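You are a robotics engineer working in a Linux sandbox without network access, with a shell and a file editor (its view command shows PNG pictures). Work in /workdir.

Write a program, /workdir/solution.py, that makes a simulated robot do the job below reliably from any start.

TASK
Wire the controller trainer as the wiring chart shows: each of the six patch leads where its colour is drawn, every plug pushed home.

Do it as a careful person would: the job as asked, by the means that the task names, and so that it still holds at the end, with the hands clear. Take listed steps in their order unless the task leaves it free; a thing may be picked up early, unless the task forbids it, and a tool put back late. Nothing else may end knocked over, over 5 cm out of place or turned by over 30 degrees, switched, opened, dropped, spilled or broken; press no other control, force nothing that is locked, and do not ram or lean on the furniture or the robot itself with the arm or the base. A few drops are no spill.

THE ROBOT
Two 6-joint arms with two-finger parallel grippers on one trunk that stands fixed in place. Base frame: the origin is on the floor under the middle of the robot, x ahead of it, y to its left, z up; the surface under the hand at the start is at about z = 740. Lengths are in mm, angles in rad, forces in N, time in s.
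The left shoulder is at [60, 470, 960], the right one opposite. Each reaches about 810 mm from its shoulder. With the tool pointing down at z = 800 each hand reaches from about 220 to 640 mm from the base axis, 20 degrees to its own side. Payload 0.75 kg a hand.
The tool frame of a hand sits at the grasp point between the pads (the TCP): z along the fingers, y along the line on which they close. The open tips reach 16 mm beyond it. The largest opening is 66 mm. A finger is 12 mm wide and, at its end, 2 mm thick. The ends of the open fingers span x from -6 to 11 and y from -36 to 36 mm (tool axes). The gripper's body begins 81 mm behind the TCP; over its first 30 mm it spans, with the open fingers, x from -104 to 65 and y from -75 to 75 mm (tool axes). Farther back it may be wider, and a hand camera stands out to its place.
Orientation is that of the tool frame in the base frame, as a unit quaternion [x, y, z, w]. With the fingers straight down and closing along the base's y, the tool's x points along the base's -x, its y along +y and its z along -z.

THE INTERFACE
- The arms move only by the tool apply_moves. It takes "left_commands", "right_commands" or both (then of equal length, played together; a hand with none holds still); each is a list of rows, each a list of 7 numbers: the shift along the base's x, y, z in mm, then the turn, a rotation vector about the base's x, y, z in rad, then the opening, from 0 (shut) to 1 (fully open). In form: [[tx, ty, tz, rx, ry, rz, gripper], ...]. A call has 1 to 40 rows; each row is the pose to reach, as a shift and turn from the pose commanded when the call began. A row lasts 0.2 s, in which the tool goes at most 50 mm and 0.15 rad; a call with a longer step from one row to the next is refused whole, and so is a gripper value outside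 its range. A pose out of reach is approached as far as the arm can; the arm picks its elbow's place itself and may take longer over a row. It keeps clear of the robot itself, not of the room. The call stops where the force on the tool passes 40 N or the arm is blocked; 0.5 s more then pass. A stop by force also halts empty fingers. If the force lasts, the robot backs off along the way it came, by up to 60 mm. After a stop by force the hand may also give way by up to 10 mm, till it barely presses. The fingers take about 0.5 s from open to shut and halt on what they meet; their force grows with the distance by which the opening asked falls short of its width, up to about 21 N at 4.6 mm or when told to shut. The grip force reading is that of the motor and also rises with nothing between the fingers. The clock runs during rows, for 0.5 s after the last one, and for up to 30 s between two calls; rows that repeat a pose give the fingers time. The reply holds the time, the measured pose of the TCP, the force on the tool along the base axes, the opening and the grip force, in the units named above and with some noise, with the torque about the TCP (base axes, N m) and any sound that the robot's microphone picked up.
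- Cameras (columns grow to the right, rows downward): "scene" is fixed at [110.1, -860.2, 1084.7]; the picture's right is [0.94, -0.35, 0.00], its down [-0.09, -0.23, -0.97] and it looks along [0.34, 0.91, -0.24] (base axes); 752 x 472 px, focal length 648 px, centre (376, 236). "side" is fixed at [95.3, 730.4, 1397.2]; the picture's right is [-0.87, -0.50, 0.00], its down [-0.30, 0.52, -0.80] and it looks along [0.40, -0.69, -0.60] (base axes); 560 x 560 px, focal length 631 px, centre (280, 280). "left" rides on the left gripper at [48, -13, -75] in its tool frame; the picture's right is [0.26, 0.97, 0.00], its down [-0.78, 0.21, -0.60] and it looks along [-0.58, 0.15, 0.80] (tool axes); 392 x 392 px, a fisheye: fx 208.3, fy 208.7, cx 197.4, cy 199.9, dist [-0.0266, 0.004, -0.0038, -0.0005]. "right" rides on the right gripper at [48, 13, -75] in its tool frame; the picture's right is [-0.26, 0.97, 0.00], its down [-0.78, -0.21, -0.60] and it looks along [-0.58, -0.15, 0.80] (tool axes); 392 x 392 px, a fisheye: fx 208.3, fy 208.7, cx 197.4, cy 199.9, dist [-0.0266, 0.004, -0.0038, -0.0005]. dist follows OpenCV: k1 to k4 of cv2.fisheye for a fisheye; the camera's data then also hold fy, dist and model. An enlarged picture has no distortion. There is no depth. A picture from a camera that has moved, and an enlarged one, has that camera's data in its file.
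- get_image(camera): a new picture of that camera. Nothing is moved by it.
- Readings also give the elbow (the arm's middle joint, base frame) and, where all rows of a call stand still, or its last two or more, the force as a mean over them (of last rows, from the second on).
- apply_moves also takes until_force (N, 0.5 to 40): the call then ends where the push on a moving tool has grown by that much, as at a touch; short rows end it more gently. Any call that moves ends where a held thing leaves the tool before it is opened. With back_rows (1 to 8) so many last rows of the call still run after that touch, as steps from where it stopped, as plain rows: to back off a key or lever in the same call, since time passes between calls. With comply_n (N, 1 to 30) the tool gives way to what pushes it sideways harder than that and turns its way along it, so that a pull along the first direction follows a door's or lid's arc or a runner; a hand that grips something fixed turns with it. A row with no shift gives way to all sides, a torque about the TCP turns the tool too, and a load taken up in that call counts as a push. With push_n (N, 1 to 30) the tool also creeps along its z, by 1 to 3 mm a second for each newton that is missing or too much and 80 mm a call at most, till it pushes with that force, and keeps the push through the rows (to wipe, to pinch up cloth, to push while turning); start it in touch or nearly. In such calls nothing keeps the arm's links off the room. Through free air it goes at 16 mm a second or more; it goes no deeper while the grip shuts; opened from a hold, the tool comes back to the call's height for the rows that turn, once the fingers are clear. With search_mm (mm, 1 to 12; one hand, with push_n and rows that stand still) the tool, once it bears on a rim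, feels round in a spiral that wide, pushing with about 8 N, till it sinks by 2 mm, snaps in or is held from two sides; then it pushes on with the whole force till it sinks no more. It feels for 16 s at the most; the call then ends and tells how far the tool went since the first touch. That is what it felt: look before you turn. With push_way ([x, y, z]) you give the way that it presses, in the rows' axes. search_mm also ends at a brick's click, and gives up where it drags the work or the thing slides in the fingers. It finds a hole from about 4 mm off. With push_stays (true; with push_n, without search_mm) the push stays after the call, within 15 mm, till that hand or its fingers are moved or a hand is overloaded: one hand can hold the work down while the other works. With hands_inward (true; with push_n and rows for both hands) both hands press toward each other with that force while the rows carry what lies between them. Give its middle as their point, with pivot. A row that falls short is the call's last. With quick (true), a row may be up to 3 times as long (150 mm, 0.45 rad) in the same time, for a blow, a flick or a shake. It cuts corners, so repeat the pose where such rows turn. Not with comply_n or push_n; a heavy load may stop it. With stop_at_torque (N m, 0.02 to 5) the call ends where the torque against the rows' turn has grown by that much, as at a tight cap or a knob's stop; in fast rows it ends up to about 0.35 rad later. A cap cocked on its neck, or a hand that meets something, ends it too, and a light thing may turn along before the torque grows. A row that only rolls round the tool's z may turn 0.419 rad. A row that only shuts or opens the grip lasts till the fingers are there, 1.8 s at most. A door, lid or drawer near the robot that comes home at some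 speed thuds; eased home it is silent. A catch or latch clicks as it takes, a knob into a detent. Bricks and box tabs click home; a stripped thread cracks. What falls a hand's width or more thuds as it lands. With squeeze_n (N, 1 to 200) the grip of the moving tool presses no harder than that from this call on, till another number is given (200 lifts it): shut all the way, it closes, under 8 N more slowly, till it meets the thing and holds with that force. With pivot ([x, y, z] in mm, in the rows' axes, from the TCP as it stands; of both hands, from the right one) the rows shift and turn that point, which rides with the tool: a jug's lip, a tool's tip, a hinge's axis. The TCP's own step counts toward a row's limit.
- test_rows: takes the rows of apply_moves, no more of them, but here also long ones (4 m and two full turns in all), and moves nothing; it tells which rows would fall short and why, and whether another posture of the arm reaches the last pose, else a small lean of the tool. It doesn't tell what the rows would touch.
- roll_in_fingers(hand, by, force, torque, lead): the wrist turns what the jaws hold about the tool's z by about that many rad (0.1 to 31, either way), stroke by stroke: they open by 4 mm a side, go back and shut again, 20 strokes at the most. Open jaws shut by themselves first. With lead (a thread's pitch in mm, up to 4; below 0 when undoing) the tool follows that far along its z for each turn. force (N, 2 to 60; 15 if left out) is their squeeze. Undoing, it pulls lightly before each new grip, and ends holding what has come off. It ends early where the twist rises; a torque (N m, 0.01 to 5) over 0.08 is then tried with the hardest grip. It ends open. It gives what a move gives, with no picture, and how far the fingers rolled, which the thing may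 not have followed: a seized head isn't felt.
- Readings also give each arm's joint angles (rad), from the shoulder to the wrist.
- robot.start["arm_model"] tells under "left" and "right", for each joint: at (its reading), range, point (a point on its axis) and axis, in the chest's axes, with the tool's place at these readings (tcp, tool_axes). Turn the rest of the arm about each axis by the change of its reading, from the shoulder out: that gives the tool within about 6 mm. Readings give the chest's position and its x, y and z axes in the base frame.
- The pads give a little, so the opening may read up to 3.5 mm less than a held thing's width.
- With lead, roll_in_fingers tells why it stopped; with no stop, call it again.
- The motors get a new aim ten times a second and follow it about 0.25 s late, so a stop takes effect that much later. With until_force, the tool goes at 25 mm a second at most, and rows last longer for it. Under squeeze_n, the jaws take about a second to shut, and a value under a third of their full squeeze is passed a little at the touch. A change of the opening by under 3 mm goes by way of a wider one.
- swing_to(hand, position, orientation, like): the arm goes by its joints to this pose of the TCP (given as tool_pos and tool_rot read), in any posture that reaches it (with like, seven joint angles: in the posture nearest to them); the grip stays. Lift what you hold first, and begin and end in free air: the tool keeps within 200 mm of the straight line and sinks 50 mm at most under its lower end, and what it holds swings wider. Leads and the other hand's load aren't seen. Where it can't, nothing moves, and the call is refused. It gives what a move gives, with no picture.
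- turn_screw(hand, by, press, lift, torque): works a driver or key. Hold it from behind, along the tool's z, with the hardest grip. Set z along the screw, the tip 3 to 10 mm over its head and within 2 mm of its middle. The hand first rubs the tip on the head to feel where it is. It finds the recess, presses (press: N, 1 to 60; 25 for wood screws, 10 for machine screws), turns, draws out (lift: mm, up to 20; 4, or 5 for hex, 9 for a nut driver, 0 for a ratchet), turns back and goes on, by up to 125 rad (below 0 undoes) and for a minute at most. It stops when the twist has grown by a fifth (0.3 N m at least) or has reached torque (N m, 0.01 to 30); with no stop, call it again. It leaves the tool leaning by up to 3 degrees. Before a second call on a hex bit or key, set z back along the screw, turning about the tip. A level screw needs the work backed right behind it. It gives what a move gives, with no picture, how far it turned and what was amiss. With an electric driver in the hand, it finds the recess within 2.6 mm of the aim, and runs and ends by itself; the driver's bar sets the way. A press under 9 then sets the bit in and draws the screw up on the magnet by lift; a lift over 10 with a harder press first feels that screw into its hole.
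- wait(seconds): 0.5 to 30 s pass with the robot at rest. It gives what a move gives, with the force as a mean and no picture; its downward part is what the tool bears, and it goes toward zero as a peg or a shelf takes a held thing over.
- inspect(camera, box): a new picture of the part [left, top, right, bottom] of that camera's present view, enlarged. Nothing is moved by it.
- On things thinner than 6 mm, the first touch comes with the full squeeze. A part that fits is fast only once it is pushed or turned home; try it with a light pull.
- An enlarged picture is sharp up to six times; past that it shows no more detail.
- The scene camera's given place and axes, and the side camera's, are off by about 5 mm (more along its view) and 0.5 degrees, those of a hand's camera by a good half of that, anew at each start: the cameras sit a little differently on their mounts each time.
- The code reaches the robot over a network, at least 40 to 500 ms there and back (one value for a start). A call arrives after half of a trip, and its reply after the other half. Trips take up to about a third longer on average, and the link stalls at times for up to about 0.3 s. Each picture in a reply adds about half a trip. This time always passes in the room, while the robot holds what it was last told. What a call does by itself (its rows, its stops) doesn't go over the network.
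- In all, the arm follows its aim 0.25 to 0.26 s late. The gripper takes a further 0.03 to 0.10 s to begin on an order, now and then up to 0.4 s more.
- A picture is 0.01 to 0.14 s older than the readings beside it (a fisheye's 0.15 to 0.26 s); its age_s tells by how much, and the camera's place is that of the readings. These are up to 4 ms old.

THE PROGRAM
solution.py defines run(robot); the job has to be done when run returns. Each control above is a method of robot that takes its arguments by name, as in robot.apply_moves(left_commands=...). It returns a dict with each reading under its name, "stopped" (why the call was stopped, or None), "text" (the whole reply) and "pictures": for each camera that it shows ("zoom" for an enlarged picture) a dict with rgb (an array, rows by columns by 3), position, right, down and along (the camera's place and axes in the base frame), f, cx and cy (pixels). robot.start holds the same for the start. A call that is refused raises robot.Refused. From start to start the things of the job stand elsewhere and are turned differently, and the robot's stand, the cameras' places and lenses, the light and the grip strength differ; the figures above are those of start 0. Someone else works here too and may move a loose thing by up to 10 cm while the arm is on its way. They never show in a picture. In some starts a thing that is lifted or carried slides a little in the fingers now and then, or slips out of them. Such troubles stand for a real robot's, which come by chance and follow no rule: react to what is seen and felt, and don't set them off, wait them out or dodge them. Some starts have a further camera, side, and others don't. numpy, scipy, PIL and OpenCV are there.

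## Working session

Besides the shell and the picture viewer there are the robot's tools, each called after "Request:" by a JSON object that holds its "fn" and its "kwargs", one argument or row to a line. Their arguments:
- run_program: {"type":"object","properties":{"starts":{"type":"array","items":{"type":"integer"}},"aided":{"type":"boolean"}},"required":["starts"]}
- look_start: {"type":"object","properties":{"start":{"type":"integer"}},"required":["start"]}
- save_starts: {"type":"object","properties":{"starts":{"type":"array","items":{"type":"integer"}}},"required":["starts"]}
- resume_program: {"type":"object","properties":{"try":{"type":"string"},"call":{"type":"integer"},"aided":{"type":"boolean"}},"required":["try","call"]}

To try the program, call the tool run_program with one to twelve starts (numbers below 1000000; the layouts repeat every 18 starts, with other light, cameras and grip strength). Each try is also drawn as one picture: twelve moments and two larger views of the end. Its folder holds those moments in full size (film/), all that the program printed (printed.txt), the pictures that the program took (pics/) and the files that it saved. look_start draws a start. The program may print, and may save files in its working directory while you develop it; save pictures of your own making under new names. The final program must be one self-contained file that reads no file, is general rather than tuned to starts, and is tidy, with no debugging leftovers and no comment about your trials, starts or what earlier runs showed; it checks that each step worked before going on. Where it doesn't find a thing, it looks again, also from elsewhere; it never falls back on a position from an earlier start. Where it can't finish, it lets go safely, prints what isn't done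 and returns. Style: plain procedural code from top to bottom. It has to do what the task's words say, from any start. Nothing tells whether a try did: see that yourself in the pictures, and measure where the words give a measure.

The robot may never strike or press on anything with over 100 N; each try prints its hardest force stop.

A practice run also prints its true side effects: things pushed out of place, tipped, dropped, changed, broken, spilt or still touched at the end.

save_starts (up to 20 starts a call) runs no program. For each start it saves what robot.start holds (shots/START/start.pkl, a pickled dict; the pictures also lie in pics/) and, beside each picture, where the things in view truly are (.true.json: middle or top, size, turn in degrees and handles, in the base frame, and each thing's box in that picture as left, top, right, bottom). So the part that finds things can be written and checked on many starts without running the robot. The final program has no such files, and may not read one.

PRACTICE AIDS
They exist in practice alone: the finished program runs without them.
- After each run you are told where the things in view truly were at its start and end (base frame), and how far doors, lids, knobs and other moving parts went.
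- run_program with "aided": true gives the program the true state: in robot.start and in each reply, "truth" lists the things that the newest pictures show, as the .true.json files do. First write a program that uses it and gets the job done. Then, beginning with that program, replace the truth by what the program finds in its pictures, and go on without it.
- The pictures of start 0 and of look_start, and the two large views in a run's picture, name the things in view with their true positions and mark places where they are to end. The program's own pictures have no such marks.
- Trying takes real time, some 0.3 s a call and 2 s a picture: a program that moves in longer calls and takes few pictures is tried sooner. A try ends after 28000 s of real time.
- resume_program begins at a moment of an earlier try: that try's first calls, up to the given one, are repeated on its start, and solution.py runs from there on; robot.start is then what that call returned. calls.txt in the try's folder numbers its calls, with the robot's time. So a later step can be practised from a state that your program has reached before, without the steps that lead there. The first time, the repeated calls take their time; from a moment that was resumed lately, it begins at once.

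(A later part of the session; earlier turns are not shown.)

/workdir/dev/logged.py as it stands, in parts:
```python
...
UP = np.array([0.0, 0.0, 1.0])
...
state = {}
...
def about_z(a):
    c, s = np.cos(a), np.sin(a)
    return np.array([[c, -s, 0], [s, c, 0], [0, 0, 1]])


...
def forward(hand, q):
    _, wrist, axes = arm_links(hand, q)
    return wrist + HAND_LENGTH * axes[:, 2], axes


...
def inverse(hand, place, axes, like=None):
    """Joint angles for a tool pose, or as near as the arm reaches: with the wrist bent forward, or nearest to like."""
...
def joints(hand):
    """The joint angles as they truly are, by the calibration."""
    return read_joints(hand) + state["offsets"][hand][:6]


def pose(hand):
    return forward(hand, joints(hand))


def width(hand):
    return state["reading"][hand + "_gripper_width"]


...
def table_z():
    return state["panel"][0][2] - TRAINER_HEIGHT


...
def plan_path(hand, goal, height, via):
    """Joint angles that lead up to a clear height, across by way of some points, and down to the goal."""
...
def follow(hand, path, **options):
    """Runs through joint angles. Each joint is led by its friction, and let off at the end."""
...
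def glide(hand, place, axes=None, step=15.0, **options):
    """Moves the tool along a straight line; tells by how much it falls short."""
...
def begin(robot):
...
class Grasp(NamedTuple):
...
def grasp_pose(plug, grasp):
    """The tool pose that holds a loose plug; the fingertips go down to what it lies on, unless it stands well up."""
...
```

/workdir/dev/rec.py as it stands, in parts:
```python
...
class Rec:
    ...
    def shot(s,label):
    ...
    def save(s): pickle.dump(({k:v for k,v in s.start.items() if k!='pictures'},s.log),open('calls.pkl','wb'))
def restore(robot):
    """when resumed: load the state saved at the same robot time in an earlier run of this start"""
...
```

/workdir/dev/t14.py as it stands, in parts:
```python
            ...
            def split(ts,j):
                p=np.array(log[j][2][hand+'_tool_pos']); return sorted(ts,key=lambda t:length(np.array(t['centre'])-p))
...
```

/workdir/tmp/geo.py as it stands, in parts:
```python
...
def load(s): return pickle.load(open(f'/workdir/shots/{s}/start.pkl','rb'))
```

```bash
cd /workdir/dev; cat p2.py; cut -c1-230 ../runs/026_start91/log.txt | awk -F'[][ ]' '$2>=520 && $2<=680'
```

```text
from p1 import *
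#CUT


def outline_mask(view, solids):
    """A mask of the picture: 0 where one of these convex solids, given by its corners, lies."""
    mask = np.ones(view["rgb"].shape[:2], np.uint8)
    for corners in solids:
        hull = cv2.convexHull(np.clip(project(view, np.array(corners, float)), -9000, 9000).astype(np.int32))
        cv2.fillConvexPoly(mask, hull, 0)
    return mask


def in_sight(view, margin=0.025):
    """A mask of the picture: 1 where the hand's own fingers do not hide the room."""
    eye, camera = mount(view["hand"], state["offsets"][view["hand"]][6:])
    solids = [[(x, side * (view["gap"] / 2 + y), z) for x0, x1, thick, z in part for x in (x0, x1) for y in (0, thick)]
              for side in (1, -1) for part in (FINGER[:4], FINGER[3:])]
    solids.append(list(itertools.product((-25, 22), (-60, 60), (-72, -78))))
    mask = outline_mask(dict(view, place=eye, axes=camera), solids)
    return (cv2.distanceTransform(mask, cv2.DIST_L2, 3) > margin * view["f"]).astype(np.float32)


def flatten(view, middle, axes, half, step, shown=1):
    """A plane as seen square on, with a mask of what is in sight. Rows run along its x, columns along its y."""
    x, y = (step * np.arange(-int(h / step), int(h / step) + 1) for h in half)
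    pixels = project(view, middle + x[:, None, None] * axes[:, 0] + y[None, :, None] * axes[:, 1])
    shrink = step * view["f"] / length(middle - view["place"])
    image = cv2.GaussianBlur(view["rgb"].astype(np.float32), (0, 0), max(0.3, 0.35 * shrink))
    return sample(image, pixels), (sample(in_sight(view) * shown, pixels) > 0.99).astype(np.float32)


def edges_along(values):
    """For each row of samples: where it changes most, as a fraction of the row, and by how much."""
    rows = np.arange(len(values))
    k = np.clip(values.argmax(1), 1, values.shape[1] - 2)
    before, peak, after = values[rows, k - 1], values[rows, k], values[rows, k + 1]
    shift = np.clip(0.5 * (before - after) / np.minimum(before - 2 * peak + after, -1e-9), -1, 1)
    return (k + shift + 1) / (values.shape[1] + 1), peak


# ---------------------------------------------------------------- the trainer

def contrast(image, mask):
    """Local light and dark of a flattened picture, whatever the exposure."""
    grey = np.log(image.mean(-1) + 8)
    around = cv2.GaussianBlur(grey * mask, (0, 0), 5) / (cv2.GaussianBlur(mask, (0, 0), 5) + 1e-6)
    return cv2.GaussianBlur(np.tanh(3 * (grey - around)) * mask, (0, 0), 0.8)


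def drawn_panel():
    """The trainer's top as it is known before it has been seen: light fields with dark rings."""
    x, y = np.meshgrid(np.arange(-100, 101, 2.0), np.arange(-134, 135, 2.0), indexing="ij")
    image = np.where((np.abs(x) > 31) & (np.abs(x) < 86) & (np.abs(y) < 125), 200, 130)
    image[(np.abs(x) > 58) & (np.abs(x) < 83) & (np.abs(y) < 120)] = 140
    for socket in SOCKETS:
        image[np.hypot(x - socket[0], y - socket[1]) < RING] = 55
    return contrast(image[..., None].astype(np.float32), np.ones(x.shape, np.float32))


def match_panel(view, middle, axes, reach, swing):
    """Slides and turns the panel's pattern over the picture, near a pose; gives the best pose."""
    pattern = state["pattern"]
    half = np.array(pattern.shape) - 1.0 + reach
    best = (-np.inf, middle, axes)
    for angle in np.arange(-swing, swing + 0.01, 0.04):
        turned = axes @ about_z(angle)
        image, mask = flatten(view, middle, turned, half, 2)
        covered = cv2.matchTemplate(mask, pattern ** 2, cv2.TM_CCORR) + 0.1 * (pattern ** 2).sum()
        scores = cv2.matchTemplate(contrast(image, mask), pattern, cv2.TM_CCORR) / covered ** 0.75
        if scores.max() > best[0]:
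            shift = 2 * (np.array(np.unravel_index(scores.argmax(), scores.shape)) - np.array(scores.shape) // 2)
            best = (scores.max(), middle + turned[:, :2] @ shift, turned)
    return best[1:]


def likeness(view, middle, axes):
    """How well the picture agrees with the panel's pattern at this pose, from -1 to 1."""
    image, mask = flatten(view, middle, axes, np.array(state["pattern"].shape) - 1.0, 2)
    seen, pattern = contrast(image, mask), state["pattern"] * mask
    return (seen * pattern).sum() / np.sqrt((seen ** 2).sum() * (pattern ** 2).sum() + 1e-6)


def fit_rings(view, middle, axes, reaches=(6, 4, 2.5, 2), stiff=0.02):
    """Refines the panel's pose on the rims of its rings; also gives the share of each rim that fits."""
    outward = np.tile([about_z(a)[:, 0] for a in np.arange(32) * np.pi / 16], (12, 1))
    centres = np.repeat(SOCKETS, 32, 0)
    grey = cv2.GaussianBlur(view["rgb"].astype(np.float32).mean(-1), (0, 0), 0.7)
    mask = in_sight(view)
    pivot = SOCKETS[np.argmin(length((middle + SOCKETS @ axes.T - view["place"]) @ view["axes"][:, :2]))]

    def moved(x):
        turned = turn(x[3:] / 100) @ axes
        return middle + axes @ pivot - turned @ pivot + x[:3], turned

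    def misfit(x, index, directions, weight):
        m, a = moved(x)
        eye, d = (view["place"] - m) @ a, directions @ a
        return np.r_[weight * (length(eye - d * eye[2] / d[:, 2:] - centres[index]) - RING), stiff * x * np.repeat([0.2, 1], 3)]

    x = np.zeros(6)
    for reach in reaches:
        m, a = moved(x)
        radii = np.r_[RING + np.linspace(-reach, reach, 21), RING - 3, RING + 2.5]
        pixels = project(view, m + (centres[:, None] + radii[:, None] * outward[:, None]) @ a.T)
        values = sample(grey, pixels) + 5
        where, _ = edges_along(values[:, 2:21] - values[:, :19])
        dark, light = np.minimum(values[:, 21], values[:, :11].min(1)), values[:, [20, 22]].max(1)
        index = np.flatnonzero((sample(mask, pixels).min(1) > 0.99) & (light > 1.5 * dark))
        span = (pixels[:, 20] - pixels[:, 0])[index]
        rim = index, rays(view, pixels[index, 0] + where[index, None] * span), np.minimum(1, length(span) / (3 * reach))
        x = least_squares(misfit, x, args=rim, loss="cauchy", f_scale=reach / 8).x
    return (*moved(x), np.bincount(index[np.abs(misfit(x, *rim)[:-6]) < 0.4] // 32, minlength=12) / 32)


def locate_panel(view, expected, axes, reach, swing):
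    """The panel's pose in a picture, with the share of each ring's rim that fits and its likeness.

    The rings also fit when they are counted a column or two off, so those poses are compared.
    """
    middle, axes, _ = fit_rings(view, *match_panel(view, expected, axes, reach, swing), reaches=(6, 4))
    options = []
    for columns in (0, -1, 1, -2, 2):
        found = fit_rings(view, middle + 42 * columns * axes[:, 1], axes, reaches=(3, 2))
        options.append((*found, likeness(view, *found[:2])))
    return max(options, key=lambda option: option[3] + 0.05 * option[2].sum() + 0.12 * (length(option[0] - expected) < 20))


def calibrate(sightings):
    """Finds the joints' offsets, the cameras' places on the hands and the trainer's pose from rings that were seen."""
    spread = np.tile([0.015, 0.008, 0.008, 0.04, 0.025, 0.025, 3, 3, 3], 2)

    def unpack(x):
        offsets = dict(zip(SIDE, (x[4:] * spread).reshape(2, 9)))
        return offsets, (x[:3] + UP * (TABLE_Z + TRAINER_HEIGHT), about_z(x[3] / 100))

    def misfit(x):
        offsets, (middle, axes) = unpack(x)
        errors = [x[4:], x[2:3] / 4]
        for hand, read, sockets, directions in sightings:
            eye, camera = camera_pose(hand, read, offsets[hand])
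            errors.append(np.cross(middle + SOCKETS[sockets] @ axes.T - eye, directions @ camera.T).ravel() / 0.8)
        return np.concatenate(errors)

    middle, axes = state["panel"]
    guess = np.r_[middle[:2], 0, 100 * heading(axes[:, 0]), np.zeros(18)]
    state["offsets"], state["panel"] = unpack(least_squares(misfit, guess, loss="soft_l1", f_scale=2).x)


def sight_trainer(hand, q, middle, axes, reach, swing, rings):
    """Looks at the trainer from these joint angles; gives the picture and what it shows, if so many rings are in it."""
    if not travel(hand, q, table_z() + 160) or joint_room(joints(hand)) < -0.05:
        return None
    view = look(hand, around(middle, 130 + reach))
    middle, axes, shares, alike = locate_panel(view, middle, axes, reach + 10, swing)
    sockets = np.flatnonzero(shares > 0.6)
    return (view, middle, axes, sockets) if alike > 0.7 and len(sockets) >= rings and axes[2, 2] > 0.98 else None


def find_trainer():
    """Finds the trainer, learns its look and calibrates both arms on it; tells whether that worked."""
    state["pattern"] = drawn_panel()
    level = TABLE_Z + TRAINER_HEIGHT
    places = [("right", 440, -20), ("right", 440, -170), ("left", 440, 110), ("left", 420, 270), ("right", 420, -330)]
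    while places:
        hand, x, y = places.pop(0)
        park(OTHER[hand])
        target = np.array([x, y, level])
        options = view_poses(hand, target, 370)
        found = options and sight_trainer(hand, options[0], target, np.eye(3), 170, 0.52, 6)
        for q in (view_poses(hand, found[1], 320)[:5] if found else []):
            if len(found[3]) < 12:
                found = sight_trainer(hand, q, found[1], found[2], 60, 0.08, 12) or found
        if found and len(found[3]) == 12:
            break
    else:
        return False
    state["panel"] = found[1] * FLAT + level * UP, about_z(heading(found[2][:, 0]))
    sightings, flats = [], []
    for hand in (hand, OTHER[hand]):
        park(OTHER[hand])
        visited = [joints(hand)]
        for distance, slant in ((300, 0.25), (250, 0.5), (260, 0), (230, 0.75), (280, 0.25), (240, 0.5), (0, 0)):
            if found:
                view, middle, axes, sockets = found
                directions = unit(middle + SOCKETS[sockets] @ axes.T - view["place"]) @ view["axes"]
                sightings.append((view["hand"], view["read"], sockets, directions))
                calibrate(sightings)
                flats.append(flatten(view, middle, axes, np.array(state["pattern"].shape) - 1.0, 2))
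                state["pattern"] = sum(contrast(*flat) for flat in flats) / np.maximum(sum(m for _, m in flats), 1)
            options = distance and view_poses(hand, state["panel"][0], distance, (slant, slant + 0.25))
            found = None
            if options:
                visited.append(max(options, key=lambda q: min(np.abs(q - v).sum() for v in visited)))
                found = sight_trainer(hand, visited[-1], *state["panel"], 45, 0.08, 6)
        if sum(sighting[0] == hand for sighting in sightings) < 3:
            return False
    state["edge"] = max(state["panel"][0][0] - 200, 185)  # the table reaches at least this far toward the robot
    state['sightings']=sightings#DBG
    return True


def begin(robot):
    level = TABLE_Z + TRAINER_HEIGHT
    state.clear()
    state.update(robot=robot, reading=robot.start, heard="", stirred=False, views=[], note=[],
                 gap={hand: OPENING for hand in SIDE}, offsets={hand: np.zeros(9) for hand in SIDE},
                 friction={hand: FRICTION.copy() for hand in SIDE}, drift={hand: np.zeros(3) for hand in SIDE},
                 panel=(np.array([450.0, 0, level]), np.eye(3)),
                 chart=(np.array([800.0, 0, 800]), np.eye(3), np.array([160.0, 350, 250])),
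                 wood={}, cables=np.zeros((1, 3)), loose={}, seated={}, loosened=set(),
                 tried=[], failed=[], pinched=[], restarted=[])
    state["lens"] = {hand: ([picture["cx"], picture["cy"]], picture["f"], len(picture["rgb"]))
                     for hand, picture in robot.start.get("pictures", {}).items()}
[520 946s #126] held 0.66 0.81 [28.2  0.5 29.1] 55.8 -1.1 24
[522 948s #127] socket 0.78 3.3 [-0.9  0.1 -1. ] [-0.1  0.1 -0.2]
[522 948s] aim 8 [0.1 0.4 9.7]
[523 950s] aim 4 [0.5 1.3 1.4]
[524 951s] aim 3.5 [ 0.  -0.   2.5]
[530 959s] peck SNAP [ -1.7   0.5 -13. ] 10.9 drift [ 0.4  0.2 -2.1] stray [0. 0. 0.] NOTE [-1.5, 0.0, -1.1] NOTE (7, [-0.2, -0.3, -2.4]) NOTE (0, [-0.1, 0.1, -2.3]) NOTE (13, [-0.2, -0.6, -5.1]) NOTE (17, [-0.2, -0.7, -9.4]) NOTE
[534 963s #128] standing 11 white 0.5 0.76 0.75 true None NOTE (15, [0.2, -0.2, 0.0]) NOTE (0, [0.1, 0.1, -0.1])
[535 965s] ===== white 2 8
[537 973s #129] tracked [ 0.3 -0.   2.6] [-1.2 -0.7  0.1] 4.1 0.67
[545 998s #130] confirm red 0.91 [ 466.5 -207.9  747.7] -48.0 pitch 15.0 slid 0.4
[546 998s #131] confirm red 0.72 [ 442.1 -183.8  744.4] -24.0 pitch 1.0 slid 0.3
[546 998s] move right [90.  0.  0.  0.] [264.9 -22.8 744.1] 60.0 []
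[550 1011s #132] confirm red 0.78 [ 440.9 -183.7  744.5] -25.0 pitch -2.0 slid 0.2
[552 1013s #133] confirm red 0.7 [ 441.2 -184.2  744.3] -25.0 pitch -1.0 slid -1.3
[555 1019s] down [0.2 0.6 1. ] [-0.2  0.1 -0.1] [-2.5, -0.6, -1.1] grasp [90.  0.  0.  0.] 0 pinch 0 NOTE 1.8 NOTE 1.8 NOTE 3.1
[556 1020s] grip 10.9 [-33.6  -0.   10. ] -90.0
[559 1032s] laid 10.9 [266.  -23.3 746.2]
[561 1036s] ===== red 0 8
[564 1041s #134] confirm red 0.82 [267.4 -23.6 744.5] 59.0 pitch 2.0 slid 0.1
[565 1041s #135] confirm red 0.69 [300.  -13.2 744.6] 22.0 pitch -2.0 slid 0.8
[565 1041s] tow left
[565 1041s] move left [ 65.   0. -17.   0.] [602.9 279.5 744.1] 0.0 [[268.0, 207.0, 843.0], [410.0, 538.0, 958.0]]
[570 1058s #136] confirm red 0.56 [269.7 -23.  747.3] 54.0 pitch 13.0 slid -1.0
[572 1061s #137] confirm red 0.67 [300.9 -14.4 746.2] 25.0 pitch 8.0 slid -0.3
[575 1068s] down [-0.5 -3.9  6.1] [ 0.6 -0.4 -0.2] [-2.2, 8.0, 4.0] grasp [ 65.   0.  17. -19.] 0 pinch 0 NOTE 3.5 NOTE 0.4 NOTE 9.0
[575 1068s] lost 20.3
[576 1070s] ===== red 1 8
[578 1076s #138] tracked [-0.3  0.8 -0.4] [-0.3 -0.  -0.1] 7.1 0.75
[581 1079s #139] confirm red 0.87 [299.7  -9.4 745.3] 37.0 pitch 5.0 slid -1.4
[582 1079s #140] confirm red 0.71 [265.5 -27.8 747.1] 48.0 pitch 12.0 slid -4.6
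[582 1079s] tow left
[582 1079s] move left [ 90. 180.   0.   0.] [602.9 280.  744.1] 0.0 [[269.0, 18.0, 843.0], [268.0, 208.0, 843.0], [410.0, 539.0, 958.0]]
[586 1095s #141] confirm red 0.49 [267.  -27.2 748.2] 47.0 pitch 17.0 slid 0.6
[588 1097s #142] confirm red 0.52 [266.6 -29.5 745.3] 45.0 pitch 5.0 slid -2.2
[591 1103s] down [ 0.  -2.   2.9] [-0.3 -0.4  0.1] [-2.3, 5.7, 5.8] grasp [ 90. 180.   0.   0.] 0 pinch 0 NOTE 3.0 NOTE 5.0 NOTE 5.3
[592 1106s] grip 12.5 [35.8 -0.  10.3] 90.0
[596 1121s] laid 9.4 [602.6 279.8 747.2]
[598 1125s] ===== red 2 8
[600 1130s #143] tracked [-25.8 -82.  307.3] [ 0.8 -0.9  5.8] 0.0 0.0
[602 1132s #144] tracked [-48.6 -10.1 267.3] [-51.2 -15.   -9.1] 0.4 0.2
[604 1135s #145] tracked [ 15.6 192.7   5.3] [  5.5   1.9 -23.7] 1.3 0.18
[607 1140s #146] confirm red 0.79 [561.2 234.3 758.8] 4.0 pitch 42.0 slid -0.4
[612 1153s #147] confirm red 0.82 [561.9 233.7 758.3] 4.0 pitch 41.0 slid -1.1
[613 1153s #148] confirm red 0.4 [440.2 244.6 744.4] 157.0 pitch -1.0 slid 0.0
[614 1153s #149] confirm red 0.38 [441.3 244.2 744.6] 157.0 pitch -2.0 slid 0.8
[615 1153s #150] confirm red 0 [463.1 207.8 744.1] 100.0 pitch -0.0 slid 0.0
[620 1163s #151] confirm red 0.49 [519.4 259.  744.8] -61.0 pitch -3.0 slid 1.4
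[621 1163s #152] confirm red 0 [504.3 271.5 744.1] 140.0 pitch -0.0 slid 0.0
[627 1181s #153] confirm red 0.4 [561.1 229.4 744.2] 6.0 pitch 1.0 slid -0.0
[628 1181s #154] confirm red 0 [488.8 232.5 744.1] 100.0 pitch -0.0 slid 0.0
[629 1181s #155] confirm red 0 [458.8 258.  744.1] 150.0 pitch -0.0 slid 0.0
[638 1198s #156] confirm red 0.6 [488.7 120.6 803.2] -116.0 pitch 29.0 slid -0.1
[639 1198s #157] confirm red 0.33 [490.8 200.3 747.1] -100.0 pitch -13.0 slid 2.7
[651 1226s #158] confirm red 0.45 [556.1 229.6 744.3] -176.0 pitch -1.0 slid 1.2
[652 1226s #159] confirm red 0.46 [451.2 262.9 744.4] 150.0 pitch 1.0 slid 0.6
[653 1226s #160] confirm red 0 [478.3 246.  744.1] -40.0 pitch -0.0 slid 0.0
[654 1226s #161] confirm red 0 [493.3 208.5 744.1] -70.0 pitch -0.0 slid 0.0
[664 1246s #162] confirm red 0.76 [480.5 106.8 794.3] -114.0 pitch -1.0 slid -1.1
[664 1246s] plan red 0 {'left': 0.2, 'right': 8.3} 0.4 -202 left [ 51. 180.   0.   0.]
[670 1266s #163] confirm red 0.87 [563.3 233.  759.4] 3.0 pitch 44.0 slid 1.0
[672 1268s #164] confirm red 0.81 [563.  233.5 759.2] 4.0 pitch 44.0 slid 0.7
[674 1273s] down [ 2.   1.8 -0.8] [-0.3  0.  -0.1] [5.0, -2.6, 0.1] grasp [ 51. 180.   0.   0.] 0 pinch 0 NOTE 3.8 NOTE 3.0
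[675 1274s] grip 11.3 [26.   0.  27.8] 51.0
[677 1276s #165] held 0.76 0.76 [25.4 -0.4 27.7] 50.6 -0.9 24
[677 1276s] bearing left 0 0.8 -110.0 [0. 0. 0.]
[680 1284s #166] socket 0.0 0.0 [0. 0. 0.] [0. 0. 0.]
[680 1284s #167] socket 0.0 0.4 [ 81.  101.5  66.1] [ 0.  -0.2 -0.3]
```

```bash
cd /workdir/runs; grep -n -E "tracked|tow|move|grip|laid|TAUT|STOPPED|=====" 023_start52/log.txt | cut -c1-200 | sed -n 1,200p | grep -n -B12 -A3 -E "tracked \[ ?-?[0-9]{2,}" | head -60; ls 023_start52/state*; echo; awk -F'[][ ]' '$2>=590 && $2<=640' 024_start54/log.txt | cut -c1-200; ls 024_start54/state*
```

```text
31-141:[359 804s] grip 11.5 [-35.4   0.   12.6] -90.0
32-142:[362 813s] laid 11.5 [319.1 268.7 747.6]
33-143:[367 820s] ===== blue 3 5
34-149:[380 848s] grip 10.9 [27.  -0.  32.7] 51.0
35-162:[405 888s] ===== blue 4 6
36-163:[407 893s #83] tracked [-0.1 -0.4  0.9] [ 0.3 -0.2  0.2] 4.6 0.75
37-199:[472 996s] STOPPED stopped in row 7 (left hand): the force on the tool passed its limit at 40 N (the readings are from after the stop); the commanded pose is now the measured one
38-205:[478 998s] tow right
39-206:[478 998s] move right [90.  0.  0.  0.] [ 474.  -179.1  746.1] 80.0 [[410.0, -489.0, 960.0]]
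40-210:[487 1020s] grip 10.9 [-33.7  -0.    9.8] -90.0
41-211:[491 1035s] laid 10.9 [ 472.4 -181.1  747.4]
42-212:[496 1042s] ===== white 0 6
43:213:[498 1050s #125] tracked [-21.4   7.9   0. ] [ 0.   0.  -4.6] 0.0 0.23
44:214:[501 1064s #126] tracked [ 108.5 -195.1    4.7] [18.8 -4.  12. ] 0.4 0.11
45:215:[503 1066s #127] tracked [-91.2 146.4   0. ] [ 0.   0.  -2.3] 0.0 0.4
46-229:[537 1135s] grip 10.9 [26.9 -0.  31.9] 51.0
47-243:[557 1166s] move right [ 51. 180.   0.   0.] [ 353.7 -228.3  746.1] -40.0 []
48-244:[559 1176s] laid 10.9 [ 350.8 -230.1  748.5]
49-245:[564 1182s] ===== white 1 6
50:246:[566 1187s #150] tracked [-14.2  -3.7 115.4] [-21.9  23.3  -5.5] 0.3 0.12
51:247:[569 1201s #151] tracked [ 107.5 -200.1   -2.3] [18.  -6.2  7.5] 0.4 0.13
52:248:[571 1204s #152] tracked [-91.1 148.4   0. ] [ 0.   0.  -2.3] 0.0 0.37
53-256:[589 1245s] grip 10.9 [28.2  0.  31.2] 51.0
54-270:[609 1277s] move right [ 51. 180.   0. -10.] [ 393.9 -203.6  746.1] 20.0 []
55-271:[611 1287s] laid 10.9 [ 391.  -207.   748.2]
56-272:[616 1293s] ===== white 2 6
57:273:[618 1298s #169] tracked [-40.    1.5  -0. ] [ 0.   0.  -4.6] 0.0 0.17
58:274:[621 1312s #170] tracked [ 102.8 -126.8    6.3] [-20.7 -18.2  -2.9] 0.8 0.24
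59:275:[623 1314s #171] tracked [-91.2 146.4   0. ] [ 0.   0.  -2.3] 0.0 0.4
60-283:[641 1356s] grip 11.2 [27.1  0.  32.4] 51.0
61-297:[661 1390s] move right [ 51. 180.   0.   0.] [ 313.7 -228.   746.1] -60.0 []
62-298:[663 1400s] laid 11.2 [ 311.6 -230.1  748.7]
63-299:[668 1406s] ===== white 3 6
64:300:[670 1411s #188] tracked [-40.    1.5  -0. ] [ 0.   0.  -4.6] 0.0 0.18
65:301:[673 1425s #189] tracked [ 99.5 -87.4  11.4] [16.4 -4.7  6.3] 0.8 0.15
66:302:[675 1428s #190] tracked [-95.5  70.7  -0. ] [0. 0. 0.] 0.0 0.27
67-310:[693 1468s] grip 10.9 [27.  -0.  32.6] 51.0
68-324:[713 1500s] move right [ 51. 180.   0. -10.] [ 394.2 -153.6  746.1] 20.0 []
69-325:[715 1513s] laid 10.9 [ 391.9 -154.   748.6]
70-326:[720 1520s] ===== white 4 6
71:327:[722 1524s #207] tracked [-40.    1.5  -0. ] [ 0.   0.  -4.6] 0.0 0.17
72:328:[725 1538s #208] tracked [ 100.6 -124.8   21. ] [-15.    3.   -4.8] 0.6 0.17
73:329:[727 1541s #209] tracked [-91.2 146.4   0. ] [ 0.   0.  -2.3] 0.0 0.4
74-336:[744 1584s] grip 10.9 [28.   0.  32.7] 51.0
75-350:[764 1619s] move right [ 51. 180.   0.   0.] [ 394.  -178.6  746.1] 20.0 []
76-351:[766 1628s] laid 10.9 [ 393.1 -180.1  748.5]
77-352:[771 1635s] ===== white 5 6
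78:353:[773 1639s #225] tracked [-40.    1.5  -0. ] [ 0.   0.  -4.6] 0.0 0.17
79:354:[776 1653s #226] tracked [ 103.1 -127.1   16. ] [-12.2   2.7  -3.2] 0.7 0.18
80:355:[778 1656s #227] tracked [-91.3 144.4   0. ] [ 0.   0.  -2.3] 0.0 0.39
81-363:[796 1699s] grip 10.9 [27.1  0.  32.5] 51.0
82-377:[816 1734s] move right [ 51. 180.   0.   0.] [ 433.7 -228.9  746.1] -20.0 []
83-378:[818 1744s] laid 10.9 [ 431.4 -230.7  750. ]
84-379:[823 1750s] ===== white 6 6
85:380:[825 1755s #244] tracked [-40.    1.5  -0. ] [ 0.   0.  -4.6] 0.0 0.19
86:381:[828 1769s #245] tracked [ 103.  -127.7   12.3] [-13.3  -1.6  -2.9] 0.7 0.18
87:382:[830 1772s #246] tracked [-91.3 144.4   0. ] [ 0.   0.  -2.3] 0.0 0.36
88-390:[847 1811s] grip 11.5 [25.1  0.  32.6] 51.0
89-404:[867 1844s] move right [ 51. 180.   0.   0.] [ 353.7 -228.3  746.1] -40.0 []
90-405:[869 1854s] laid 11.5 [ 349.6 -229.1  746.7]
023_start52/state_1032.pkl
023_start52/state_1086.pkl
023_start52/state_116.pkl
023_start52/state_153.pkl
023_start52/state_194.pkl
023_start52/state_216.pkl
023_start52/state_253.pkl
023_start52/state_278.pkl
023_start52/state_323.pkl
023_start52/state_346.pkl
023_start52/state_367.pkl
023_start52/state_405.pkl
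023_start52/state_496.pkl
023_start52/state_55.pkl
023_start52/state_564.pkl
023_start52/state_616.pkl
023_start52/state_668.pkl
023_start52/state_720.pkl
023_start52/state_771.pkl
023_start52/state_823.pkl
023_start52/state_874.pkl
023_start52/state_926.pkl
023_start52/state_96.pkl
023_start52/state_979.pkl

[591 1189s #127] confirm red 0.97 [ 447.7 -252.6  744.8] 31.0 pitch -0.0 slid -0.1
[593 1194s] down [-0.7  0.5  0.5] [ 0.  -0.1 -0. ] [-2.8, -1.4, -0.4] grasp [115.   0.   0.   0.] 0 pinch 0 NOTE 1.3 NOTE 2.6
[594 1196s] grip 10.8 [-31.6  -0.   -3.8] -115.0
[597 1207s] laid 10.8 [313.2 -82.  747.6]
[602 1214s] ===== red 0 8
[605 1217s #128] confirm red 0.96 [313.5 -80.1 744.8] 95.0 pitch 0.0 slid 0.2
[608 1222s #129] confirm red 0.91 [ 487.9 -266.8  745. ] -20.0 pitch 1.0 slid 0.3
[608 1222s] tow left
[608 1222s] move left [115. 180.   0.  10.] [562.5 283.4 744.8] -100.0 [[332.0, 1.0, 844.0], [315.0, 191.0, 844.0], [427.0, 535.0, 959.0]]
[613 1238s #130] confirm red 0.72 [314.9 -82.5 744.8] 95.0 pitch -0.0 slid -0.9
[615 1241s #131] confirm red 0.73 [314.8 -82.7 744.8] 95.0 pitch 0.0 slid 0.2
[618 1248s] down [ 0.7 -1.2  1. ] [-0.2  0.1 -0.3] [0.6, -0.9, -0.1] grasp [115. 180.   0.  10.] 0 pinch 0 NOTE 2.5 NOTE 1.2 NOTE 3.3
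[619 1249s] grip 10.9 [32.7 -0.  -1.7] 115.0
[623 1265s] laid 10.9 [562.4 281.3 749.1]
[628 1271s] ===== red 1 8
[631 1276s #132] confirm red 1.0 [559.5 277.7 745.1] -54.0 pitch 1.0 slid 0.3
024_start54/state_115.pkl
024_start54/state_156.pkl
024_start54/state_225.pkl
024_start54/state_246.pkl
024_start54/state_267.pkl
024_start54/state_305.pkl
024_start54/state_329.pkl
024_start54/state_368.pkl
024_start54/state_388.pkl
024_start54/state_425.pkl
024_start54/state_449.pkl
024_start54/state_519.pkl
024_start54/state_541.pkl
024_start54/state_579.pkl
024_start54/state_602.pkl
024_start54/state_628.pkl
024_start54/state_698.pkl
024_start54/state_73.pkl
024_start54/state_745.pkl
024_start54/state_783.pkl
024_start54/state_806.pkl
024_start54/state_834.pkl
024_start54/state_888.pkl
024_start54/state_909.pkl
024_start54/state_988.pkl
```

```bash
cd /workdir/dev; cat > g2.py <<'E'
import pickle,sys,numpy as np
np.set_printoptions(precision=1,suppress=True,linewidth=200)
r,a,b=sys.argv[1],int(sys.argv[2]),int(sys.argv[3])
st,log=pickle.load(open(f'/workdir/runs/{r}/calls.pkl','rb'))
for n,(name,kw,rep) in enumerate(log,1):
    if a<=n<=b and name=='apply_moves':
        h='left' if 'left_commands' in kw else 'right'
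        print(n,h,len(kw[h+'_commands']),rep['time_s'],np.array(rep[h+'_tool_pos']),np.array(rep[h+'_ft_force']),rep[h+'_gripper_width'],rep.get('heard'),rep['stopped'])
E
python g2.py 026_start91 586 600; python g2.py 024_start54 615 630; grep -h " grip " ../runs/02[346]_*/log.txt | awk '{for(i=1;i<=NF;i++) if($i=="grip") print $(i+1)}' | sort -n | uniq -c | awk '{printf "%s:%s ", $2,$1}'
```

```text
587 left 7 1097.2 [261.8 -26.2 781.5] [-0.8  2.1 -0.5] 25.7 None None
589 left 8 1099.7 [256.4 -29.2 760. ] [-1.5  2.4 -0.8] 25.7 None None
590 left 6 1101.6 [258.1 -31.6 758.3] [-0.9  0.1  1.7] 25.7 None None
591 left 6 1103.4 [258.4 -32.  758.3] [-2.3  5.7  5.8] 26.5 None None
592 left 2 1106.4 [258.6 -32.8 758.5] [-1.   3.1  1.9] 12.5 None None
593 left 8 1108.6 [258.2 -33.1 804.3] [-1.2  2.5 -1.4] 12.1 None None
594 left 40 1117.3 [586.1 270.  795.9] [-3.3 -1.1  1.9] 12.1 None None
595 left 4 1118.7 [587.5 270.  796.8] [-8.7  1.   0.2] 11.7 None None
596 left 9 1121.1 [595.1 275.2 760.1] [-2.  -2.1  2.9] 9.4 None None
597 left 2 1122.3 [595.5 275.6 759.6] [ 0.9 -0.9  1.7] 22.2 None None
598 left 10 1124.9 [598.9 278.4 807.6] [-4.3  0.6 -0.3] 22.6 None None
599 left 22 1130.1 [ 394.8   38.1 1013.3] [-0.1 -0.2 -0.6] 22.6 thud None
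616 left 8 1244.0 [304.8 -84.7 761.6] [-1.3  0.8  0.7] 25.8 None None
617 left 5 1245.8 [307.1 -84.1 762.1] [ 1.6 -3.1 -1.1] 25.8 None None
618 left 6 1247.8 [307.7 -83.3 757.2] [ 0.6 -0.9 -0.1] 25.8 None None
619 left 2 1249.2 [307.3 -83.5 757.3] [ 0.6 -0.7  0.3] 10.9 None None
620 left 8 1251.7 [309.  -83.7 807.5] [ 1.7 -2.3  0. ] 10.9 None None
621 left 40 1260.5 [559.6 279.  809.8] [ 0.4 -0.2  1.7] 10.9 None None
622 left 4 1262.1 [559.1 279.1 807.8] [-2.6  1.6 -0.2] 10.9 None None
623 left 10 1264.9 [562.5 279.2 765.8] [ 4.5 -3.3 -0.9] 10.9 None None
624 left 2 1266.2 [562.5 279.4 765.7] [ 0.4 -0.1 -0.8] 22.9 None None
625 left 10 1269.0 [559.7 265.3 810.7] [ 2.2 -0.8 -0.2] 22.9 None None
629 left 18 1275.5 [569.8 299.8 955.1] [ 3.4 -1.2  0.4] 22.9 None None
0.0:14 3.2:1 4.7:1 8.8:1 9.5:2 9.6:1 10.0:1 10.1:1 10.4:3 10.5:1 10.6:3 10.7:1 10.8:156 10.9:333 11.0:99 11.1:51 11.2:82 11.3:23 11.4:20 11.5:33 11.6:20 11.7:2 11.8:7 11.9:1 12.0:2 12.2:1 12.5:1 13.8:1 
```

```bash
cd /workdir/dev; mkdir -p bak26; cp p?.py logged.py final.py bak26/; grep -n -E "^\[48[0-9]|^\[49[01]" ../runs/023_start52/log.txt | cut -c1-200; sed -n 485,492p ../runs/023_start52/calls.txt | cut -c1-200;  sed -n 590,594p ../runs/026_start91/calls.txt | cut -c1-200
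cat > exp_snag.py <<'E'
import sys, pickle, os, time, glob, traceback; sys.path.insert(0,'/workdir/dev')
from p6 import *
from rec import Rec, restore
CASES={'91':('left','red',[90,180],[602.9,280.,744.1],0,[[269.0, 18.0, 843.0], [268.0, 208.0, 843.0], [410.0, 539.0, 958.0]]),
 '52':('right','white',[90,0],[474.,-179.1,746.1],80,[[410.0, -489.0, 960.0]]),
 '54':('left','red',[115,180],[562.5,283.4,744.8],-100,[[332.0, 1.0, 844.0], [315.0, 191.0, 844.0], [427.0, 535.0, 959.0]])}
def where(robot):
    r=robot.get_image(camera='scene')
    return {t['name']+str(k):np.array(t['centre']) for k,t in enumerate(sorted([t for t in r.get('truth',[]) if 'centre' in t and t['centre'][2]>795 and t['name'].split()[0] in('yellow','black','blue')],key=lambda t:(t['name'],t['centre'][0])))}
def run(robot):
    robot=Rec(robot)
    try:
        begin(robot); restore(robot); state['logger']=robot.logger
        hand,colour,g,b,h,via=CASES[os.getcwd().split('_start')[1]]
        state['gap'][hand]=0; state['colour']=colour
        pin=about_z(np.radians(h))[:,0]; plug=np.array(b)+30*pin,pin
        w0=where(robot)
        glide(hand,pose(hand)[0]+55*UP)
        place,axes=grasp_pose(plug,Grasp(*np.radians(g)))
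        path=plan_path(hand,inverse(hand,place+40*UP,axes),table_z()+110,via)
        for k in range(0,len(path),1):
            follow(hand,path[k:k+1]); w=where(robot)
            d=[w[n]-w0[n] for n in w if n in w0]
            log(k,pose(hand)[0],'F',state['reading'][hand+'_ft_force'],'T',state['reading'][hand+'_wrist_torque'],'lag',pose(hand)[0]-forward(hand,path[k])[0],'dq',1000*(joints(hand)-path[k]),width(hand),state['heard'],'moved',np.median(d,axis=0) if d else None)
            if k%4==0: robot.shot(str(k))
            if k>24: break
    except Exception: log(traceback.format_exc()); print(traceback.format_exc()[-300:])
    finally: robot.save()
E
echo "026_start91:576 023_start52:405 024_start54:602" > resume.txt; cp exp_snag.py ../solution.py
```

```text
207:[482 1010s #123] confirm white 0.94 [ 534.8 -361.7  746.5] 18.0 pitch 1.0 slid -1.8
208:[484 1013s #124] confirm white 0.91 [ 534.7 -362.   746.4] 18.0 pitch 1.0 slid -2.2
209:[486 1018s] down [0.8 0.1 0.3] [-0.1 -0.4 -0.1] [0.5, -0.8, 2.3] grasp [90.  0.  0.  0.] 0 pinch 0 NOTE 0.8 NOTE 2.4
210:[487 1020s] grip 10.9 [-33.7  -0.    9.8] -90.0
211:[491 1035s] laid 10.9 [ 472.4 -181.1  747.4]
485 1015.7 s apply_moves
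486 1018.0 s apply_moves
487 1019.5 s apply_moves
488 1022.0 s apply_moves
489 1025.8 s apply_moves
490 1032.6 s apply_moves
491 1035.4 s apply_moves
492 1036.6 s apply_moves
590 1101.6 s apply_moves
591 1103.4 s apply_moves
592 1106.4 s apply_moves
593 1108.6 s apply_moves
594 1117.3 s apply_moves
```

Request:
{"fn": "resume_program", "kwargs": {
  "try": "026_start91",
  "call": 592,
  "aided": true
}}

```text
start 91: the program ran to its end; ended at 1158 s after 69 calls; force stops 3, the hardest at 44 N; side effects: trainer was pushed out of place; patch red a is still touched; patch red lead is still touched; picture: runs/027_start91/film.png
truly, at the start (base frame, mm): red patch lead middle [302.0, -269.0, 743.0]; red plug middle [400.0, -234.0, 746.0], turned -82.0 degrees; red plug middle [428.0, -273.0, 746.0], turned -85.0 degrees; blue patch lead middle [437.0, 350.0, 742.0]; blue plug middle [526.0, 373.0, 746.0], turned -67.0 degrees; blue plug middle [565.0, 343.0, 746.0], turned -67.0 degrees; black patch lead middle [379.0, -157.0, 742.0]; black plug middle [482.0, -168.0, 746.0], turned -109.0 degrees; black plug middle [491.0, -216.0, 746.0], turned -109.0 degrees; yellow patch lead middle [271.0, 228.0, 742.0]; yellow plug middle [375.0, 236.0, 746.0], turned -98.0 degrees; yellow plug middle [392.0, 190.0, 746.0], turned -98.0 degrees; green patch lead middle [308.0, 327.0, 742.0]; green plug middle [411.0, 332.0, 746.0], turned -100.0 degrees; green plug middle [427.0, 286.0, 746.0], turned -100.0 degrees; white patch lead middle [352.0, -321.0, 743.0]
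truly, at the end (base frame, mm): red patch lead middle [404.0, 463.0, 925.0]; red plug middle [412.0, 511.0, 949.0], turned 152.0 degrees; red plug middle [414.0, 504.0, 890.0], turned 41.0 degrees; blue patch lead middle [400.0, 300.0, 831.0]; blue plug middle [446.0, 250.0, 805.0], turned -92.0 degrees; blue plug middle [346.0, 324.0, 805.0], turned -72.0 degrees; black patch lead middle [441.0, 282.0, 834.0]; black plug middle [428.0, 341.0, 805.0], turned -167.0 degrees; black plug middle [364.0, 234.0, 805.0], turned 89.0 degrees; yellow patch lead middle [346.0, 262.0, 826.0]; yellow plug middle [405.0, 242.0, 805.0], turned 9.0 degrees; yellow plug middle [387.0, 332.0, 805.0], turned -121.0 degrees; green patch lead middle [389.0, 363.0, 742.0]; green plug middle [464.0, 399.0, 746.0], turned -85.0 degrees; green plug middle [522.0, 386.0, 747.0], turned -91.0 degrees; white patch lead middle [339.0, 329.0, 867.0]
```

Request:
{"fn": "resume_program", "kwargs": {
  "try": "023_start52",
  "call": 487,
  "aided": true
}}

```text
start 52: the program ran to its end; ended at 1089 s after 67 calls; force stops 1, the hardest at 40 N; side effects: patch white a is still touched; patch blue lead is still touched; picture: runs/028_start52/film.png
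truly, at the start (base frame, mm): red patch lead middle [495.0, -239.0, 742.0]; red plug middle [582.0, -185.0, 746.0], turned -71.0 degrees; red plug middle [619.0, -217.0, 746.0], turned -71.0 degrees; blue patch lead middle [511.0, 306.0, 747.0]; blue plug middle [574.0, 386.0, 746.0], turned -54.0 degrees; blue plug middle [619.0, 366.0, 746.0], turned -54.0 degrees; black patch lead middle [382.0, -132.0, 742.0]; black plug middle [487.0, -134.0, 746.0], turned -106.0 degrees; black plug middle [498.0, -182.0, 746.0], turned -106.0 degrees; yellow patch lead middle [345.0, 194.0, 742.0]; yellow plug middle [438.0, 240.0, 746.0], turned -76.0 degrees; yellow plug middle [471.0, 204.0, 746.0], turned -76.0 degrees; green patch lead middle [402.0, 338.0, 742.0]; green plug middle [505.0, 333.0, 746.0], turned -106.0 degrees; green plug middle [516.0, 285.0, 746.0], turned -106.0 degrees; white patch lead middle [448.0, -416.0, 742.0]
truly, at the end (base frame, mm): red patch lead middle [495.0, -239.0, 742.0]; red plug middle [582.0, -185.0, 746.0], turned -71.0 degrees; red plug middle [619.0, -217.0, 746.0], turned -71.0 degrees; blue patch lead middle [275.0, 158.0, 895.0]; blue plug middle [365.0, 151.0, 806.0], turned -153.0 degrees; blue plug middle [267.0, 77.0, 806.0], turned -93.0 degrees; black patch lead middle [317.0, 150.0, 877.0]; black plug middle [275.0, 157.0, 805.0], turned -140.0 degrees; black plug middle [360.0, 66.0, 805.0], turned 172.0 degrees; yellow patch lead middle [331.0, 59.0, 826.0]; yellow plug middle [363.0, 108.0, 805.0], turned 92.0 degrees; yellow plug middle [272.0, 115.0, 805.0], turned -31.0 degrees; green patch lead middle [402.0, 339.0, 742.0]; green plug middle [505.0, 333.0, 746.0], turned -106.0 degrees; green plug middle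 [517.0, 285.0, 746.0], turned -106.0 degrees; white patch lead middle [435.0, -312.0, 750.0]
```

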